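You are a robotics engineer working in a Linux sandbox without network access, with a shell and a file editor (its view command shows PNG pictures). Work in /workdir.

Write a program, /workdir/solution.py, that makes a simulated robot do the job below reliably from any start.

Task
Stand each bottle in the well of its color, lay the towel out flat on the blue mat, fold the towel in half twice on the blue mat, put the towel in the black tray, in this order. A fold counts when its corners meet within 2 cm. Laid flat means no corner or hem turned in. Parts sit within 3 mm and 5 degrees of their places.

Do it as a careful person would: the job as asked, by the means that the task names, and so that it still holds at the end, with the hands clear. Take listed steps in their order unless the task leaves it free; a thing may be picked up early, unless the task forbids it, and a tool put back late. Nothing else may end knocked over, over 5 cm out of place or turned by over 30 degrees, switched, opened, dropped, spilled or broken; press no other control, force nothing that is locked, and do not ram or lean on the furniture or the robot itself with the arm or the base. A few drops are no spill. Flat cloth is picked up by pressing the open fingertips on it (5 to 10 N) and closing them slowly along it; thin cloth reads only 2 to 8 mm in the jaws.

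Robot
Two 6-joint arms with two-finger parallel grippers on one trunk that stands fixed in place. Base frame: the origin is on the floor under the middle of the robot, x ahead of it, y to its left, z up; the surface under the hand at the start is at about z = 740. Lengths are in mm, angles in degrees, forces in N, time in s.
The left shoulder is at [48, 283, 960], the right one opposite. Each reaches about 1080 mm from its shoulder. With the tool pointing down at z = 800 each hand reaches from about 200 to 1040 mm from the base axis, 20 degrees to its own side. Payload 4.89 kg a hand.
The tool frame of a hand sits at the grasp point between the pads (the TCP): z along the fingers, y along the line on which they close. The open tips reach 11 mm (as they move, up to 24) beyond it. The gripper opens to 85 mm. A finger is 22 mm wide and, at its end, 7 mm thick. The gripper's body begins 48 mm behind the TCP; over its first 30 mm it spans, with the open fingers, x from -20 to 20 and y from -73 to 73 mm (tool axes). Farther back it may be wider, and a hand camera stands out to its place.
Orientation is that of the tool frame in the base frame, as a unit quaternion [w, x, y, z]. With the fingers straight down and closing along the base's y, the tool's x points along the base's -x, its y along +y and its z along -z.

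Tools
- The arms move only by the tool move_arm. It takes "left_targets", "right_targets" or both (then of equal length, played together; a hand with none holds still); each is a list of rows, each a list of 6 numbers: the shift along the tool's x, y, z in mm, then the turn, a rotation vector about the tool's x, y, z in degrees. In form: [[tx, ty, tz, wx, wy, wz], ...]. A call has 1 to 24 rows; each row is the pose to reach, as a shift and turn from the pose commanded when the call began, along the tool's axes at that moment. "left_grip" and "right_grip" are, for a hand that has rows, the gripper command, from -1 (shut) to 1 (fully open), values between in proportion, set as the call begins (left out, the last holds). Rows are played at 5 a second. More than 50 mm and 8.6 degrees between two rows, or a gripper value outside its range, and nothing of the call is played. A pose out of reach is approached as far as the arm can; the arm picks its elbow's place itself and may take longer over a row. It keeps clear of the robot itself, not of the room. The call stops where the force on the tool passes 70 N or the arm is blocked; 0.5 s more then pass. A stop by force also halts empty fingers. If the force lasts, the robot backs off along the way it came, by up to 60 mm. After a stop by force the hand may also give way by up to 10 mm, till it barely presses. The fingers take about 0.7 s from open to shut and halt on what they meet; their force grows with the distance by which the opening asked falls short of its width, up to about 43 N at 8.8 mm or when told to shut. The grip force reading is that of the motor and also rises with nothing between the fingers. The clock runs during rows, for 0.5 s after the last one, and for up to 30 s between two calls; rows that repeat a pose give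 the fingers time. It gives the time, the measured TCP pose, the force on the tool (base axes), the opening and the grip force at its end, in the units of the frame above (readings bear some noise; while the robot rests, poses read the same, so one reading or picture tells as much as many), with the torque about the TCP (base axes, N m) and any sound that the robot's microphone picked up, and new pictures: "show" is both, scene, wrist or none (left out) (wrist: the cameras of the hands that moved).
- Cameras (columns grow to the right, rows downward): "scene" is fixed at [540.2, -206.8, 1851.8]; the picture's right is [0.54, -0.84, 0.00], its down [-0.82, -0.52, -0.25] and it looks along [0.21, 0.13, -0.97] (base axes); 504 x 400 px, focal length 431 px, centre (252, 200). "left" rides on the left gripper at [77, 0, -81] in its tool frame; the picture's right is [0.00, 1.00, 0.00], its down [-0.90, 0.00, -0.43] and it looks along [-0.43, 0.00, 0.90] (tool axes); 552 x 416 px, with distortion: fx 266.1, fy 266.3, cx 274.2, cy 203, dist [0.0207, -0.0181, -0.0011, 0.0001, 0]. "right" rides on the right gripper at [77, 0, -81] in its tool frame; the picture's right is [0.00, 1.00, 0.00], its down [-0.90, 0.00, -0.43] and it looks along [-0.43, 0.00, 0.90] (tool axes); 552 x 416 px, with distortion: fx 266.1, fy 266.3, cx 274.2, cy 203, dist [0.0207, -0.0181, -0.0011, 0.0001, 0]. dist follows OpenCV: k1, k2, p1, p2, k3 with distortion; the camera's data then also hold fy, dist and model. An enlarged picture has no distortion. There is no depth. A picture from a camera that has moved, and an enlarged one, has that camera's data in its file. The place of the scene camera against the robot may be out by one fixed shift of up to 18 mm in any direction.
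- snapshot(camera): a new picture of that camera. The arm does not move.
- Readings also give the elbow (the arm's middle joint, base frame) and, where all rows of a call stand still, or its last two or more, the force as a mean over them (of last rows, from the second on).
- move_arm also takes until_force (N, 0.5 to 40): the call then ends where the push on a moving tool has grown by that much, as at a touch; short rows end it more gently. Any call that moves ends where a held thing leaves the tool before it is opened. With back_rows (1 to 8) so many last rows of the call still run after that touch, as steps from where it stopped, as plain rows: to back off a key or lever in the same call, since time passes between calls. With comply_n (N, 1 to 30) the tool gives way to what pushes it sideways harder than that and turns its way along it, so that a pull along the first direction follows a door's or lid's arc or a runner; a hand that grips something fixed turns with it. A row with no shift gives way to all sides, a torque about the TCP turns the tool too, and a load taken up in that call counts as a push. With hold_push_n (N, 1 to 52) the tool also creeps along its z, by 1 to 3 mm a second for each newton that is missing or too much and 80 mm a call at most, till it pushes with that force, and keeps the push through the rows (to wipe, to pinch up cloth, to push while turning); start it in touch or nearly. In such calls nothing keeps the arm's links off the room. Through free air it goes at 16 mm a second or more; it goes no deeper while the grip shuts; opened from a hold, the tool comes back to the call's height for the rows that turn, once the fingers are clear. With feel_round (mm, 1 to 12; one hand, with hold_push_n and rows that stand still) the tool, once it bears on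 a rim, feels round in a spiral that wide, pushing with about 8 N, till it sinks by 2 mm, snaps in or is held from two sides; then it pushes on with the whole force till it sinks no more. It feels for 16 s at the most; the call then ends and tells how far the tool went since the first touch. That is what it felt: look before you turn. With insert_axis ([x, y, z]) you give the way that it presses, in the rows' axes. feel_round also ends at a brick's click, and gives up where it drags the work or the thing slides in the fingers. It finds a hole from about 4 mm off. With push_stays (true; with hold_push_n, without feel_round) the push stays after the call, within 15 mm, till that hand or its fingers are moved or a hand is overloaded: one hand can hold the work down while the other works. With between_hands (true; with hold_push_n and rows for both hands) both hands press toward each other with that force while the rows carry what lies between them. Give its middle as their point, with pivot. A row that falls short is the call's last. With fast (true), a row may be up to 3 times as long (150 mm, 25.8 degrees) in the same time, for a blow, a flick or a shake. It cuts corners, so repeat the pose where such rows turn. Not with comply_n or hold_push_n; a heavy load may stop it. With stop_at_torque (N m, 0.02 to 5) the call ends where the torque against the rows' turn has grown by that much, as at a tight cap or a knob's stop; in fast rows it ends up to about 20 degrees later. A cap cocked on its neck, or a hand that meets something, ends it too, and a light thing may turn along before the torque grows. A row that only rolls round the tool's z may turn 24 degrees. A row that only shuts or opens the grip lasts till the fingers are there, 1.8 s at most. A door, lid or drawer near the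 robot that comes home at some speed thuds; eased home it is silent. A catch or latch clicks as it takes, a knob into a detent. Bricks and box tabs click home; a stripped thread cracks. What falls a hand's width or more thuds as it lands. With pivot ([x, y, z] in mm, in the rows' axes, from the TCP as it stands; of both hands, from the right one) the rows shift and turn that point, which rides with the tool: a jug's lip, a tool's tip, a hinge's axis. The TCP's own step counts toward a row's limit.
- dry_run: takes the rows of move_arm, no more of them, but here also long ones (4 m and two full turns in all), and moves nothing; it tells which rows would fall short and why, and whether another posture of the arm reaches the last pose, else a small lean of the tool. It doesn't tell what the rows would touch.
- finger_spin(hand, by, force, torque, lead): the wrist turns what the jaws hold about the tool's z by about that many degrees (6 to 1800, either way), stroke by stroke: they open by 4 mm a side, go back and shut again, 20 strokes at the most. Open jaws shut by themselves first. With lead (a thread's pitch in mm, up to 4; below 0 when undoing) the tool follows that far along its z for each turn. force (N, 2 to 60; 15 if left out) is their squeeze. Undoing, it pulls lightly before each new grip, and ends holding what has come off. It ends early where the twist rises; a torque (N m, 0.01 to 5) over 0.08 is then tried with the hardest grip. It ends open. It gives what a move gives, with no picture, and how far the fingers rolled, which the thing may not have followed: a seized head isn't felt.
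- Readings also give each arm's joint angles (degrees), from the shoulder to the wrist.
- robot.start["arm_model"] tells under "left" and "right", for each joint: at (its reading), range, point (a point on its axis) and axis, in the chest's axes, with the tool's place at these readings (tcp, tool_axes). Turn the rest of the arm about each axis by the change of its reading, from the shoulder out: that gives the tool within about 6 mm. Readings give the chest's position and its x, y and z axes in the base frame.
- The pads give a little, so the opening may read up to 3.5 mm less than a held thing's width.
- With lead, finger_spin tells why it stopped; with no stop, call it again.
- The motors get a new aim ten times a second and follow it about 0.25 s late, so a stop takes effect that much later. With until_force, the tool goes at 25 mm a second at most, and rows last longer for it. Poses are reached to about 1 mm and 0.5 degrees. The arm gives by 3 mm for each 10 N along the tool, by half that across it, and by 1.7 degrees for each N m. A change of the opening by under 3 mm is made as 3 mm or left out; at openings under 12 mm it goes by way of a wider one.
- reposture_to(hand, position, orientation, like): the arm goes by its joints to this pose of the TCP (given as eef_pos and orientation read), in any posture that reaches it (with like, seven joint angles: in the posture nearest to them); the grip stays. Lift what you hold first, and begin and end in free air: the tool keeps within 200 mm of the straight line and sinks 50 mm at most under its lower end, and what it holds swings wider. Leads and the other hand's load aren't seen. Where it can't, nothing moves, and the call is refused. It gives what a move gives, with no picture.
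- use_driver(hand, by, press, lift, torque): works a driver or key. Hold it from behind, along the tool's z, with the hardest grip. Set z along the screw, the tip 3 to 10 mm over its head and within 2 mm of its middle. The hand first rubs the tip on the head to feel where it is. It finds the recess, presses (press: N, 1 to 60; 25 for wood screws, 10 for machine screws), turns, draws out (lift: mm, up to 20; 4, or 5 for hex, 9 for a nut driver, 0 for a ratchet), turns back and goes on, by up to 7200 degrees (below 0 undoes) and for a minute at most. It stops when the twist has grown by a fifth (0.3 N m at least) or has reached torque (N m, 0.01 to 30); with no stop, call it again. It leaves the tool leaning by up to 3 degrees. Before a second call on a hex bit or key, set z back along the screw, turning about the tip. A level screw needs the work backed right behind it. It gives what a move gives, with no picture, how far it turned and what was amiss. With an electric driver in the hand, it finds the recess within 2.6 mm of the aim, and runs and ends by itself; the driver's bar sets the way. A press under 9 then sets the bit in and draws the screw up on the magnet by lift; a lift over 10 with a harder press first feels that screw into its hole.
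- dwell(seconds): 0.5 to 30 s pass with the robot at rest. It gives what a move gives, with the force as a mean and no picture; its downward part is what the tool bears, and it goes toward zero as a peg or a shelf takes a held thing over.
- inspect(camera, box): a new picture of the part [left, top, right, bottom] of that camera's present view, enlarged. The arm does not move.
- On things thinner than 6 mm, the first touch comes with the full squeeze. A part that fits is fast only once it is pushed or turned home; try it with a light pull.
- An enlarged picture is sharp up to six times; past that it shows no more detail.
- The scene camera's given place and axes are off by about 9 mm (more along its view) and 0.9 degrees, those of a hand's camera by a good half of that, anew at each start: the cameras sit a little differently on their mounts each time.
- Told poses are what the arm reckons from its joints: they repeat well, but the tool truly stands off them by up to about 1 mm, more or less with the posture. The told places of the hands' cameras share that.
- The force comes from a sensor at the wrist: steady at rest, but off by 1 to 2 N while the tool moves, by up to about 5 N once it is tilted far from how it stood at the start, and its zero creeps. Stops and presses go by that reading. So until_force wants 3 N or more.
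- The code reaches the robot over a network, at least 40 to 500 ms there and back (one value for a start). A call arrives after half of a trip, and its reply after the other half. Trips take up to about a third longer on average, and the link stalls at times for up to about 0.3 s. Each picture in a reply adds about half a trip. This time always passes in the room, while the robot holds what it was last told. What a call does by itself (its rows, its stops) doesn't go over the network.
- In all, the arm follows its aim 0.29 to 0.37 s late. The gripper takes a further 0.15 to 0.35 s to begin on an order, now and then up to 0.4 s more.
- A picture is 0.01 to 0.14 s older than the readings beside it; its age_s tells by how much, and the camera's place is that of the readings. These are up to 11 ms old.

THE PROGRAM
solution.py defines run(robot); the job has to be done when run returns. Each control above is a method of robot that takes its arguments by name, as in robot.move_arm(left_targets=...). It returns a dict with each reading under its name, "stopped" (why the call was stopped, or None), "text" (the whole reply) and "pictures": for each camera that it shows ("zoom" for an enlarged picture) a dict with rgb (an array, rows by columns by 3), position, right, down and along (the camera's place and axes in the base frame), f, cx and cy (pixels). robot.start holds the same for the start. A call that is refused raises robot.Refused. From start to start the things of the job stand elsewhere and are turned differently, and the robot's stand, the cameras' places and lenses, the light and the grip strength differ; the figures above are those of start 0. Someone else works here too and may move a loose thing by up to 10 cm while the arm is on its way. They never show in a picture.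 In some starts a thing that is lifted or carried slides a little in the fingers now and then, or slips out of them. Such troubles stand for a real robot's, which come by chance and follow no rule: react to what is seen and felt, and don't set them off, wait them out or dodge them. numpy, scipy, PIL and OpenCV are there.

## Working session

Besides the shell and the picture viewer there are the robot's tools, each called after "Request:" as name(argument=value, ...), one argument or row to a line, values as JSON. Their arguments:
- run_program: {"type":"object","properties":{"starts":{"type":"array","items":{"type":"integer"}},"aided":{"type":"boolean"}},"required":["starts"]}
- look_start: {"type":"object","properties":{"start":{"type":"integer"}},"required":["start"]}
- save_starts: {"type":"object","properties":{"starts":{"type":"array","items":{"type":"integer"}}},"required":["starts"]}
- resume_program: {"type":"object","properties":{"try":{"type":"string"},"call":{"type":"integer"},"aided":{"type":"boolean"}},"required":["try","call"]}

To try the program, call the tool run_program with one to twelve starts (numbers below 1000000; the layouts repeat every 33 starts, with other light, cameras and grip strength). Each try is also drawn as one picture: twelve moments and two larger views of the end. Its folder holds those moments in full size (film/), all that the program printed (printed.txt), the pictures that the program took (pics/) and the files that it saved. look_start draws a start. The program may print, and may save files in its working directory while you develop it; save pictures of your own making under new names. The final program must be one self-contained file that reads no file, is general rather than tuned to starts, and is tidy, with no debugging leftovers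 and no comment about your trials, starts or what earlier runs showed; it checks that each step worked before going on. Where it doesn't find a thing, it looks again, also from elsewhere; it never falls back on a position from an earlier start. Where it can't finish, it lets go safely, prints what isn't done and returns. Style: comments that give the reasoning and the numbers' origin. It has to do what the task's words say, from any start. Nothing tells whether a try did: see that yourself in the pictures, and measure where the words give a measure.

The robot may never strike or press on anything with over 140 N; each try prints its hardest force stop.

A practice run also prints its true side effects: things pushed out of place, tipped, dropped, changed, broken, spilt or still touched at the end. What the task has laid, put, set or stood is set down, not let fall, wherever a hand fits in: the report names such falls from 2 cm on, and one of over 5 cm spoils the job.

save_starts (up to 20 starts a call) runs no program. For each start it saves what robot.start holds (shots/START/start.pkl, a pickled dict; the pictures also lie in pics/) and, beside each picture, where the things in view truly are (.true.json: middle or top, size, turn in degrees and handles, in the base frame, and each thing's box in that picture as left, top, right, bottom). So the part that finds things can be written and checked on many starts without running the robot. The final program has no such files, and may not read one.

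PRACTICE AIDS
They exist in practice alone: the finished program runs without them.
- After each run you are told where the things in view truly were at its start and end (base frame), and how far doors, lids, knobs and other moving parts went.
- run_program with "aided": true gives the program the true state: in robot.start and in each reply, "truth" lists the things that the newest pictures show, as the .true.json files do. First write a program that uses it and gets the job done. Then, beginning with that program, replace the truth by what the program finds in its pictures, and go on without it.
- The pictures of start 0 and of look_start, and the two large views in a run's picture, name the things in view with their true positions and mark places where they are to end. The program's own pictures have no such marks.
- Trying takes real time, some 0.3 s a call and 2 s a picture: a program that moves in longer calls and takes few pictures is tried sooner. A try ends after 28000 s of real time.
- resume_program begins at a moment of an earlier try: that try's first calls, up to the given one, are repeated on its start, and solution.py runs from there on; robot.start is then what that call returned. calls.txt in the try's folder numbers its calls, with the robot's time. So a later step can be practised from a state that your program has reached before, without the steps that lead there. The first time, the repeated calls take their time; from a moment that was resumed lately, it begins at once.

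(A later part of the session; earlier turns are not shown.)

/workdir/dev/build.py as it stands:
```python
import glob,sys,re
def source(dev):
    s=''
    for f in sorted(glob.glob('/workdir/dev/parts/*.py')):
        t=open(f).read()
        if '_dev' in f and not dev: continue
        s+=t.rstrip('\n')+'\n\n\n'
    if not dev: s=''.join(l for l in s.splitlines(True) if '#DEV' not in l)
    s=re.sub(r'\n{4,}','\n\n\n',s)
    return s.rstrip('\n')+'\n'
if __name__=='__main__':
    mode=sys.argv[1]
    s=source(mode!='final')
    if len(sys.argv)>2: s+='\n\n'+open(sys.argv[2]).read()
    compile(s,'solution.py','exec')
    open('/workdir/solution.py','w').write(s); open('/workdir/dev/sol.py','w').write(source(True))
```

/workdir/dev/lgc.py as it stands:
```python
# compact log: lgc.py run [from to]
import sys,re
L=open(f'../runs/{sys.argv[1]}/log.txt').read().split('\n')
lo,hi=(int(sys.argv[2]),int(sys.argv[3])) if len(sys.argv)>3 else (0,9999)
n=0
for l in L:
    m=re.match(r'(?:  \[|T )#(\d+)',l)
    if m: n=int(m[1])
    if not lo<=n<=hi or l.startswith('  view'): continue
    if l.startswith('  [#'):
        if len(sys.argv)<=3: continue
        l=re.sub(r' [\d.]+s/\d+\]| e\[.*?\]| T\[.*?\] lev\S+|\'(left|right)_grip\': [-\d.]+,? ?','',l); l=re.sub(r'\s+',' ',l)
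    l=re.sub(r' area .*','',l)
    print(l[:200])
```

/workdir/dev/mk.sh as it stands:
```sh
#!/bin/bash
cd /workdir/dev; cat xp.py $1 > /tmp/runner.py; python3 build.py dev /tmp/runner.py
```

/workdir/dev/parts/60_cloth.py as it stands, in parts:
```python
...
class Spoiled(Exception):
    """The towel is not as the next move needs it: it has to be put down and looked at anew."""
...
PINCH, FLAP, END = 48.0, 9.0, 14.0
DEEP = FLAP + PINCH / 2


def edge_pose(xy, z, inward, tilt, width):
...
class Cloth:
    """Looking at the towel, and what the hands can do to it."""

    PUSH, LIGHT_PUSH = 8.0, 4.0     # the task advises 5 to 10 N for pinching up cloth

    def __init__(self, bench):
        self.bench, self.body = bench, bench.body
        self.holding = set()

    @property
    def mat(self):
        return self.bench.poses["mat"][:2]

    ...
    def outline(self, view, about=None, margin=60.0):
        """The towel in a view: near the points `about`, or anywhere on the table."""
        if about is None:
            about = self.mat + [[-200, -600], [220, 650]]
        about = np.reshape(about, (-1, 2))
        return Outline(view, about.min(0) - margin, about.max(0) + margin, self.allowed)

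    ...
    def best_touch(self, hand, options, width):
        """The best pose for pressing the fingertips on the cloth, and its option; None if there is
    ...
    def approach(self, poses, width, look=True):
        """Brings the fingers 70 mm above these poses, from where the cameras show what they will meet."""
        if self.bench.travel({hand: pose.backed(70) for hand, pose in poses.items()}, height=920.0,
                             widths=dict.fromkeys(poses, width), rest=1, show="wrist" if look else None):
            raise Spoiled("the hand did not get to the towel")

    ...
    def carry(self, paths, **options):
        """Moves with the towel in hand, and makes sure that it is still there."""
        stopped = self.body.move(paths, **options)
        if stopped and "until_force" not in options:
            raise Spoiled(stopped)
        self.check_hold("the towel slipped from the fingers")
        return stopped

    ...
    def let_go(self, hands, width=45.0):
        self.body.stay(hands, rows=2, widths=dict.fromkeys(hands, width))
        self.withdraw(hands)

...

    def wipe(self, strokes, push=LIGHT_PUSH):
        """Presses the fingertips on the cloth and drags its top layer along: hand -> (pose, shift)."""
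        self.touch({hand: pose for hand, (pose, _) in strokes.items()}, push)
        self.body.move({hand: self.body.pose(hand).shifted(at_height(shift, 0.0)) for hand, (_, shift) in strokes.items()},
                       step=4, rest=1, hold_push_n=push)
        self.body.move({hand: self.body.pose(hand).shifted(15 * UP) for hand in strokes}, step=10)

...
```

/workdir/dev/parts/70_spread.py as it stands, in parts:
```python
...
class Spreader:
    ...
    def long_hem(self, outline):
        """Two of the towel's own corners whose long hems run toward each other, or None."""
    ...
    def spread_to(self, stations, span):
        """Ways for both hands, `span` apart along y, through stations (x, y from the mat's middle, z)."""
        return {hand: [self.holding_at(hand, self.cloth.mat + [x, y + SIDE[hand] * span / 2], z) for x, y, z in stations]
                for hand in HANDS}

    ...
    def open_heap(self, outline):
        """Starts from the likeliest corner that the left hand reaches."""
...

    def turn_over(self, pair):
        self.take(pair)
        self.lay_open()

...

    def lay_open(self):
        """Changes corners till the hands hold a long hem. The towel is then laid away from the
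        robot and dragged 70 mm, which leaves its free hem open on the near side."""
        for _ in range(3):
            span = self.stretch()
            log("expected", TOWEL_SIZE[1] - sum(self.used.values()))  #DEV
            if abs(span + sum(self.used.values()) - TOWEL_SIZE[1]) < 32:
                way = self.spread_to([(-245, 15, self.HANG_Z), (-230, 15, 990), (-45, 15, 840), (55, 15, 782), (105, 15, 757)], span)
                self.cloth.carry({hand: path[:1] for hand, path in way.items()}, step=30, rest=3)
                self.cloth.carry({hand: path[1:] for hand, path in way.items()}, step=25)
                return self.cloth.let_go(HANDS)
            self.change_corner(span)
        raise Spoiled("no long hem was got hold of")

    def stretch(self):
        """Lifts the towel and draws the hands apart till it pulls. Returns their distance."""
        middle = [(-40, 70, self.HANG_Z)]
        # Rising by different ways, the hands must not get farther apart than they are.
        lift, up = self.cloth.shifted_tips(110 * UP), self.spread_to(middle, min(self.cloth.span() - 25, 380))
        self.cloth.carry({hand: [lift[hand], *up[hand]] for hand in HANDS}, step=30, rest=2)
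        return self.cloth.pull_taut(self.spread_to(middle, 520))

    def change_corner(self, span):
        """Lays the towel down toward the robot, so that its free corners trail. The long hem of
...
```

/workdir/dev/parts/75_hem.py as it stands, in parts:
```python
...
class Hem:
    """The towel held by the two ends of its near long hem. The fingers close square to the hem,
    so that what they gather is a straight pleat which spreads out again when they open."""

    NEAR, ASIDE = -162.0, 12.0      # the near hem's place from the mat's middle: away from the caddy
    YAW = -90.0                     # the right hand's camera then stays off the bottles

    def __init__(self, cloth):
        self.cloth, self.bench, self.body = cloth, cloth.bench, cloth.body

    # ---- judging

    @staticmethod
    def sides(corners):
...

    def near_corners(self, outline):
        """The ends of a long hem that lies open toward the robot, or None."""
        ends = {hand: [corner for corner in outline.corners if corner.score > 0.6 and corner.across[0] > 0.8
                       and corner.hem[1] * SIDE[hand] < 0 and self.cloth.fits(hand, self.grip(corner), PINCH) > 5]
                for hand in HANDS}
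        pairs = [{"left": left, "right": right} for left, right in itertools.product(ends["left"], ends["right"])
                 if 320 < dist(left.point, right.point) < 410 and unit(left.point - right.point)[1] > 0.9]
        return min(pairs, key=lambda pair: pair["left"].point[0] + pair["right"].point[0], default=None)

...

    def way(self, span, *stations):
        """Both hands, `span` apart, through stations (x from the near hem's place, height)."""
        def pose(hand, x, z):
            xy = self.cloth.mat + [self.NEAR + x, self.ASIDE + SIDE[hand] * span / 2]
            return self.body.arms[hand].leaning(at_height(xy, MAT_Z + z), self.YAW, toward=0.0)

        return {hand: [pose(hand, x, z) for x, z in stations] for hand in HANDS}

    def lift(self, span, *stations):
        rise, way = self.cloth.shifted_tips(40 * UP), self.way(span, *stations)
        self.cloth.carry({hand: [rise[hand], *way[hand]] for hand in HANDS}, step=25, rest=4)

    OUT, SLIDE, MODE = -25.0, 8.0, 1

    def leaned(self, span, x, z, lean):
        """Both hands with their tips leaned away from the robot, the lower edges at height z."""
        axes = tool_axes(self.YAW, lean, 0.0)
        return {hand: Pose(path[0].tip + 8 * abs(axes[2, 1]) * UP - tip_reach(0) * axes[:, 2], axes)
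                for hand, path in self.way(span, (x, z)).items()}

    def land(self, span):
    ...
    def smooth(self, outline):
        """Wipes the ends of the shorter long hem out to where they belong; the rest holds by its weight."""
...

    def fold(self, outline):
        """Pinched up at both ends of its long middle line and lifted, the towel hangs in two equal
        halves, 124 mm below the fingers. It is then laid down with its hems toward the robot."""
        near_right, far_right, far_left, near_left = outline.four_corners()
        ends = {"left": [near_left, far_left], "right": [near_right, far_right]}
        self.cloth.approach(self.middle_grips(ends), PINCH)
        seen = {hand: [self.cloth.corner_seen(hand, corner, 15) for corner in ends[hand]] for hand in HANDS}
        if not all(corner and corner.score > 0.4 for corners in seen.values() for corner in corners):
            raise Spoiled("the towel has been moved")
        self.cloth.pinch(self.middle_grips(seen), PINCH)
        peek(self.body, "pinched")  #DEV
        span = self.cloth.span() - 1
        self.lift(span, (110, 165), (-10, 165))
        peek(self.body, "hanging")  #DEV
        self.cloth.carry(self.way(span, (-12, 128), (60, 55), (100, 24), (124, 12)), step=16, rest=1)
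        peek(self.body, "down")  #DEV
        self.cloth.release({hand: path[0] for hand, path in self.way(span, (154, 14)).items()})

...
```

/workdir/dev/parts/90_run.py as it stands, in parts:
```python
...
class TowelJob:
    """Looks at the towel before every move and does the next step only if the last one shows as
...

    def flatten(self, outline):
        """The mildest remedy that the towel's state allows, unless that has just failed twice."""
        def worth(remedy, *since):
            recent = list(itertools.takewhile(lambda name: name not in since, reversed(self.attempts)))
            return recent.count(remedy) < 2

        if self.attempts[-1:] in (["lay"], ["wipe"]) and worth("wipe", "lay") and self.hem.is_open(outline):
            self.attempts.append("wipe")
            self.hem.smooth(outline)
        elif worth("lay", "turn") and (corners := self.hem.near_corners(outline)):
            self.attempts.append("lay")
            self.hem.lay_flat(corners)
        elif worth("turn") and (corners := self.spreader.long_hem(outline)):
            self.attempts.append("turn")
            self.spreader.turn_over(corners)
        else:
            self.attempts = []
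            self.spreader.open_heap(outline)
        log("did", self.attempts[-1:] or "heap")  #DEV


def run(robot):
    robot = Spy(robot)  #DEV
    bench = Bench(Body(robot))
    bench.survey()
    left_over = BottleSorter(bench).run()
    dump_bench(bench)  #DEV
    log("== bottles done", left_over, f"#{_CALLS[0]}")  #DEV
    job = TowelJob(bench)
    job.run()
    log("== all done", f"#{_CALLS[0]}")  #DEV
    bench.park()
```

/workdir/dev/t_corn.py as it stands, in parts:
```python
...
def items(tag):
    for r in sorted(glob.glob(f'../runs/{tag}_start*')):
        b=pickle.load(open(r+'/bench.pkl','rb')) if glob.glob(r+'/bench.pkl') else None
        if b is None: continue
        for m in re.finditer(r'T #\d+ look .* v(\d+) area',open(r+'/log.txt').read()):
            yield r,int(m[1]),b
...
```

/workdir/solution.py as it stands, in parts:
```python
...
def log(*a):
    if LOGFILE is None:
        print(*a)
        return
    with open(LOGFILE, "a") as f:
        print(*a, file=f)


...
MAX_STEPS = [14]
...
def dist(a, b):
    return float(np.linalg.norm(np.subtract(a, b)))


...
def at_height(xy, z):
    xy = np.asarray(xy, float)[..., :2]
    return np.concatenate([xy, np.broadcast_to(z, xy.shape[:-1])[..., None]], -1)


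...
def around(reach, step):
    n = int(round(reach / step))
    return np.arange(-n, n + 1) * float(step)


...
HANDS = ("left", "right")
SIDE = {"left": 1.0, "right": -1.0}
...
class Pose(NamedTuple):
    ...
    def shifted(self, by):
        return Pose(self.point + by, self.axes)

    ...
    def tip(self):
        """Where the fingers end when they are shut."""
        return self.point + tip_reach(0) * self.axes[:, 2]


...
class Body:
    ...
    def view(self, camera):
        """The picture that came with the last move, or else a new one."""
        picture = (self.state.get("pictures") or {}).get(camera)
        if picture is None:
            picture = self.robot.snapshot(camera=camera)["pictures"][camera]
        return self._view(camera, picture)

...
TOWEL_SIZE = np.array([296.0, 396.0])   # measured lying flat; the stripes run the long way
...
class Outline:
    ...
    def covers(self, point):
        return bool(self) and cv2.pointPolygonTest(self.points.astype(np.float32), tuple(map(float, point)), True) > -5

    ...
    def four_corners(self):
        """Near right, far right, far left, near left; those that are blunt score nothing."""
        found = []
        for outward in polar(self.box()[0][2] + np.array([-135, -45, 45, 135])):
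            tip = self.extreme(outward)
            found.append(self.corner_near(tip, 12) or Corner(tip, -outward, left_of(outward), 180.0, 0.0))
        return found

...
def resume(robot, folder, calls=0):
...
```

```bash
cd /workdir/dev; grep -h "near edge" ../runs/039_start*/log.txt ../runs/043_start*/log.txt | awk '{printf "%.0f ", $3}'; python3 - <<'EOF'
p='parts/70_spread.py'; s=open(p).read()
a=s.index('    def lay_open('); b=s.index('    def stretch(')
s=s[:a]+'''    def lay_open(self):
        """Changes corners till the hands hold a long hem, and lays the towel down from it."""
        for _ in range(3):
            span = self.stretch()
            log("expected", TOWEL_SIZE[1] - sum(self.used.values()))  #DEV
            if abs(span + sum(self.used.values()) - TOWEL_SIZE[1]) < 32:
                return self.lay_over_edge(span)
            self.change_corner(span)
        raise Spoiled("no long hem was got hold of")

    def lay_over_edge(self, span):
        """The free hem meets the mat first, and the hands draw toward the robot, some 70 mm farther
        than the towel hangs, which drags it smooth. On the table the pinches would leave the held
        hem pleated or tucked under; so it is let go past the near edge, where it hangs straight."""
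        edge = self.bench.near_edge - self.cloth.mat[0]
        way = self.spread_to([(edge + x, ASIDE, z) for x, z in (
            (300, self.HANG_Z), (300, 1000), (285, 965), (120, 820), (40, 775), (-25, 760))], span)
        self.cloth.carry({hand: path[:1] for hand, path in way.items()}, step=30, rest=4)
        self.cloth.carry({hand: path[1:] for hand, path in way.items()}, step=24)
        self.cloth.let_go(HANDS, 30.0)

'''+s[b:]
s=s.replace('''    def turn_over(self, pair):''','''    def lay_again(self, pair):''')
open(p,'w').write(s)

p='parts/60_cloth.py'; s=open(p).read()
s=s.replace('''DEEP = FLAP + PINCH / 2
''','''DEEP = FLAP + PINCH / 2
NEAR, ASIDE = -162.0, 12.0      # place of the flat towel's near hem from the mat's middle: away from the caddy
''')
s=s.replace("step=4, rest=1, hold_push_n=push)","step=step, rest=1, hold_push_n=push)").replace("def wipe(self, strokes, push=LIGHT_PUSH):","def wipe(self, strokes, push, step=4.0):")
s=s.replace("PUSH, LIGHT_PUSH = 8.0, 4.0 ","PUSH = 8.0 ")
open(p,'w').write(s)

p='parts/75_hem.py'; s=open(p).read()
s=s.replace('''    NEAR, ASIDE = -162.0, 12.0      # the near hem's place from the mat's middle: away from the caddy
''','').replace('self.NEAR','NEAR').replace('self.ASIDE','ASIDE')
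a=s.index('    def near_corners('); b=s.index('    def way(')
s=s[:a]+'''    def overhangs(self, outline):
        return np.sum(outline.points[:, 0] < self.bench.near_edge + 12) > 150

    # ---- moves

    def draw_onto_mat(self, outline):
        """Presses the shut fingertips on the two far corners and slides them to their places. The
        fingers hold the cloth better than the mat does, and the rest of the towel trails behind."""
        _, far_right, far_left, _ = outline.four_corners()
        half = dist(far_left.point, far_right.point) / 2
        poses, shifts = {}, {}
        for hand, corner in (("left", far_left), ("right", far_right)):
            goal = self.cloth.mat + [NEAR + TOWEL_SIZE[0], ASIDE + SIDE[hand] * (half + 2)]
            shifts[hand] = goal - corner.point
            best = self.cloth.best_touch(hand, [(goal - [16, SIDE[hand] * 24], yaw, 0, 0) for yaw in around(30, 30)], 0.0)
            if not best:
                raise Spoiled("the far hem is out of reach")
            poses[hand] = best[0].shifted(at_height(-shifts[hand], 0.0))
        log("wipe", shifts)  #DEV
        self.cloth.approach(poses, 0.0)
        for hand, corner in (("left", far_left), ("right", far_right)):
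            if not self.cloth.outline(self.body.view(hand), poses[hand].tip[:2], 100).covers(poses[hand].tip[:2]):
                raise Spoiled("the towel has been moved")
        self.cloth.wipe({hand: (poses[hand], shifts[hand]) for hand in HANDS}, self.cloth.PUSH, step=7)

'''+s[b:]
a=s.index('    OUT, SLIDE, MODE'); b=s.index('    def fold(self')
s=s[:a]+s[b:]
open(p,'w').write(s)

p='parts/90_run.py'; s=open(p).read()
a=s.index('    def flatten('); b=s.index('def run(robot)')
s=s[:a]+'''    def flatten(self, outline):
        """The mildest remedy that the towel's state allows, unless that has just failed twice."""
        if self.hem.overhangs(outline) and self.attempts[-2:] != ["draw", "draw"]:
            self.attempts.append("draw")
            self.hem.draw_onto_mat(outline)
        elif self.attempts.count("lay") < 2 and (corners := self.spreader.long_hem(outline)):
            self.attempts.append("lay")
            self.spreader.lay_again(corners)
        else:
            self.attempts = []
            self.spreader.open_heap(outline)
        log("did", self.attempts[-1:] or "heap")  #DEV


'''+s[b:]
open(p,'w').write(s)
EOF
cat > r1.py <<'EOF'
def run(robot):
    body, bench = resume(robot, "039_start12", 119)
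    job = TowelJob(bench); MAX_STEPS[0] = 5
    try: job.run()
    except DevStop: pass
    print(job.done)
EOF
./mk.sh r1.py; python3 -m pyflakes ../solution.py 2>/dev/null | head; cat parts/75_hem.py | sed -n 1,30p
```

```text
-232 -232 -232 -232 -232 -232 -232 -232 -232 -232 -232 -232 -232 -232 -232 -232 -232 -232 -232 -232 -232 -232 -232 -232 # ---------------------------------------------------------------- laying it flat, and the first fold

class Hem:
    """The towel held by the two ends of its near long hem. The fingers close square to the hem,
    so that what they gather is a straight pleat which spreads out again when they open."""

    YAW = -90.0                     # the right hand's camera then stays off the bottles

    def __init__(self, cloth):
        self.cloth, self.bench, self.body = cloth, cloth.bench, cloth.body

    # ---- judging

    @staticmethod
    def sides(corners):
        """Lengths of the right, far, left and near side, less what they are on a flat towel."""
        return np.array([dist(corners[k].point, corners[(k + 1) % 4].point) - TOWEL_SIZE[k % 2] for k in range(4)])

    def is_open(self, outline):
        """All four corners show, and it lies on the mat: the rest can be wiped out."""
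        corners = outline.four_corners()
        return (min(corner.score for corner in corners) > 0.5 and outline.area > 0.85 * TOWEL_SIZE.prod()
                and (np.abs(self.sides(corners)) < 40).all() and abs(outline.box()[0][2]) < 12
                and self.bench.inside("mat", MAT_SIZE, outline.points).all())

    def is_flat(self, outline):
        """A corner or hem that is turned in takes away a sharp, striped corner or at least 15 mm
        of the towel's length or breadth. A smooth one measures 98 % of its area."""
        corners = outline.four_corners()
        return (self.is_open(outline) and min(corner.score for corner in corners) > 0.7
```

Request:
resume_program(
  try="039_start12",
  call=119,
  aided=true,
)

```text
start 12: the program ran to its end; ended at 513 s after 78 calls; force stops 0; side effects: none; picture: runs/044_start12/film.png
truly, at the start (base frame, mm): color wheel caddy middle [693.0, -364.0, 758.0], turned 13.0 degrees; white squeeze bottle middle [786.0, 2.0, 798.0], turned 166.0 degrees; red squeeze bottle middle [925.0, 39.0, 798.0], turned 22.0 degrees; orange squeeze bottle middle [830.0, -162.0, 798.0], turned 179.0 degrees; yellow squeeze bottle middle [913.0, -148.0, 798.0], turned 59.0 degrees; green squeeze bottle middle [679.0, 35.0, 798.0], turned 78.0 degrees; blue squeeze bottle middle [773.0, -81.0, 798.0], turned 124.0 degrees; purple squeeze bottle middle [910.0, -52.0, 798.0], turned -178.0 degrees; towel middle [826.0, 359.0, 760.0], its own corners [[809.0, 337.0, 753.0], [912.0, 256.0, 758.0], [873.0, 362.0, 758.0], [728.0, 466.0, 741.0]], 27% lying open; blue mat top [815.0, -15.0, 742.0], turned -90.0 degrees; linen tray top [925.0, -398.0, 744.0], turned -96.0 degrees; black tray middle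 [925.0, -398.0, 752.0], turned -96.0 degrees
truly, at the end (base frame, mm): color wheel caddy middle [693.0, -364.0, 758.0], turned 13.0 degrees; white squeeze bottle middle [693.0, -365.0, 804.0], turned 166.0 degrees; red squeeze bottle middle [709.0, -312.0, 804.0], turned 92.0 degrees; orange squeeze bottle middle [747.0, -351.0, 804.0], turned -161.0 degrees; yellow squeeze bottle middle [731.0, -405.0, 804.0], turned 59.0 degrees; green squeeze bottle middle [678.0, -416.0, 804.0], turned 62.0 degrees; blue squeeze bottle middle [640.0, -377.0, 804.0], turned 134.0 degrees; purple squeeze bottle middle [656.0, -324.0, 804.0], turned 147.0 degrees; towel middle [793.0, -1.0, 743.0], its own corners [[645.0, -193.0, 746.0], [939.0, -199.0, 743.0], [944.0, 189.0, 754.0], [649.0, 199.0, 747.0]], 100% lying open; blue mat top [815.0, -15.0, 742.0], turned -90.0 degrees; linen tray top [925.0, -398.0, 744.0], turned -96.0 degrees
1
```

```bash
cd /workdir/dev; python3 lgc.py 044_start12 | cut -c1-150; cat ../runs/044_start12/printed.txt | tail
```

```text
T #121 look [[688, -212, 743], [915, -191, 743], [945, 152, 756], [669, 177, 743]] 0.85 777.0 d01 228 d23 277 d03 389 d12 345 max 446 v2
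== step 0 TowelJob.flatten #121
near look left [666.8 176.5] 1.0 -> (array([667.9, 177.7]), 93, 1.0)
near look right [ 686.3 -212.4] 1.0 -> (array([ 688.1, -211.6]), 85, 1.0)
span 367.08950245686725 stopped in row 9 (right hand): the force on the tool changed by as much as was asked; the commanded pose now lies on the row's
expected 368.0
did ['lay']
T #142 look [[568, -195, 667], [796, -201, 743], [798, 193, 747], [570, 189, 667]] 0.79 750.0 d01 240 d23 242 d03 384 d12 394 max 458 v6
== step 0 TowelJob.flatten #142
wipe {'left': array([150. ,   2.6]), 'right': array([153.9,  -1.4])}
did ['draw']
T #150 look [[646, -194, 747], [942, -200, 743], [945, 191, 752], [651, 197, 749]] 1.0 752.0 d01 296 d23 294 d03 391 d12 391 max 492 v14
== step 1 Hem.fold #150
near look left [650.1 197.9] 1.0 -> (array([647., 196.]), 94, 1.0)
near look left [949.1 194.4] 1.0 -> (array([950.4, 190.7]), 84, 0.89)
near look right [ 643.6 -195.4] 1.0 -> (array([ 644., -196.]), 93, 1.0)
near look right [ 940.9 -198.5] 1.0 -> (array([ 940.9, -198.5]), 94, 1.0)
T #158 pinched [[664, -196, 747], [922, -202, 744], [927, 194, 748], [669, 198, 748]] 0.91 761.0 d01 258 d23 258 d03 394 d12 396 max 473
T #160 hanging [[642, -198, 773], [653, -201, 775], [654, 192, 775], [639, 193, 774]] 0.11 921.0 d01 12 d23 15 d03 391 d12 393 max 394
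T #162 down [[649, -199, 747], [652, -201, 743], [651, 194, 743], [646, 193, 744]] 0.48 773.0 d01 5 d23 5 d03 392 d12 395 max 395
T #168 look [[649, -198, 747], [652, -201, 743], [651, 194, 743], [646, 193, 744]] 0.51 755.0 d01 6 d23 5 d03 391 d12 395 max 395 v20
measures [10.2  1.9] [-1. -2.] 1.007
== step 0 TowelJob.flatten #168
near look left [645.1 193.7] 1.0 -> (array([645.6, 193.8]), 97, 1.0)
near look right [ 646.7 -200.4] 1.0 -> (array([ 648. , -199.9]), 94, 1.0)
span 371.30064586270066 stopped in row 7 (right hand): the force on the tool changed by as much as was asked; the commanded pose now lies on the row's
expected 368.0
did ['lay']
T #189 look [[567, -193, 667], [795, -205, 743], [799, 187, 745], [569, 190, 667]] 0.79 746.0 d01 241 d23 243 d03 383 d12 392 max 461 v24
== step 0 TowelJob.flatten #189
wipe {'left': array([148.7,   7.9]), 'right': array([152. ,   3.9])}
did ['draw']
T #197 look [[645, -193, 746], [939, -199, 743], [944, 189, 754], [649, 199, 747]] 1.0 754.0 d01 294 d23 295 d03 392 d12 388 max 492 v32
== step 1 Hem.fold #197

1
```

```bash
cd /workdir/dev; ls; ls parts; wc -l parts/*.py; cat r1.py r_all.py mk.sh xp.py
```

```text
__pycache__
bseq.py
build.py
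cal.pkl
claims
col.py
col2.py
crop.py
dbg.py
fake.py
gather.py
land_stats.py
lg.sh
lgc.py
lib0.py
mk.sh
mont.py
old
parts
pinches.py
r1.py
r_all.py
r_bottles.py
r_fold2.py
r_land.py
r_tray_cross.py
raw.py
rect.py
seq.py
show.sh
sol.py
t2.py
t3.py
t_cal.py
t_col.py
t_corn.py
t_fake.py
t_out.py
views.py
vv.py
xp.py
00_head.py
05_dev.py
10_vision.py
20_motion.py
30_bottle_vision.py
35_cloth_vision.py
40_bench.py
50_bottles.py
60_cloth.py
70_spread.py
75_hem.py
80_fold.py
90_run.py
     7 parts/00_head.py
   111 parts/05_dev.py
   327 parts/10_vision.py
   211 parts/20_motion.py
   118 parts/30_bottle_vision.py
   180 parts/35_cloth_vision.py
   239 parts/40_bench.py
   265 parts/50_bottles.py
   219 parts/60_cloth.py
   166 parts/70_spread.py
    95 parts/75_hem.py
   174 parts/80_fold.py
    75 parts/90_run.py
  2187 total
def run(robot):
    body, bench = resume(robot, "039_start12", 119)
    job = TowelJob(bench); MAX_STEPS[0] = 5
    try: job.run()
    except DevStop: pass
    print(job.done)
_run = run
def run(robot):
    MAX_STEPS[0] = 16
    LIMIT[0] = 3600
    try: _run(robot)
    except DevStop: print("dev stop")
    except GiveUp as e: print("gave up", e)
#!/bin/bash
cd /workdir/dev; cat xp.py $1 > /tmp/runner.py; python3 build.py dev /tmp/runner.py
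# helpers for experiments (appended after the dev build)
def resume(robot, folder, calls=0):
    robot = Spy(robot); _CALLS[0] = calls
    d = _pickle.load(open(f"/workdir/runs/{folder}/bench.pkl", "rb"))
    robot.start.setdefault("arm_model", d["arm_model"])
    body = Body(robot); bench = Bench(body)
    body.fixes = d["fixes"]; bench.poses = d["poses"]; bench.bottles = {c: Bottle(*b) for c, b in d["bottles"].items()}
    bench.near_edge = d.get("near_edge", bench.poses["mat"][0] - 208)
    dump_bench(bench)
    return body, bench

P = lambda *p: np.array(p, float)
import os
def claim(n):
    for k in range(n):
        try:
            os.close(os.open(f"/workdir/dev/claims/{k}", os.O_CREAT | os.O_EXCL)); return k
        except FileExistsError: pass
    return 0
```

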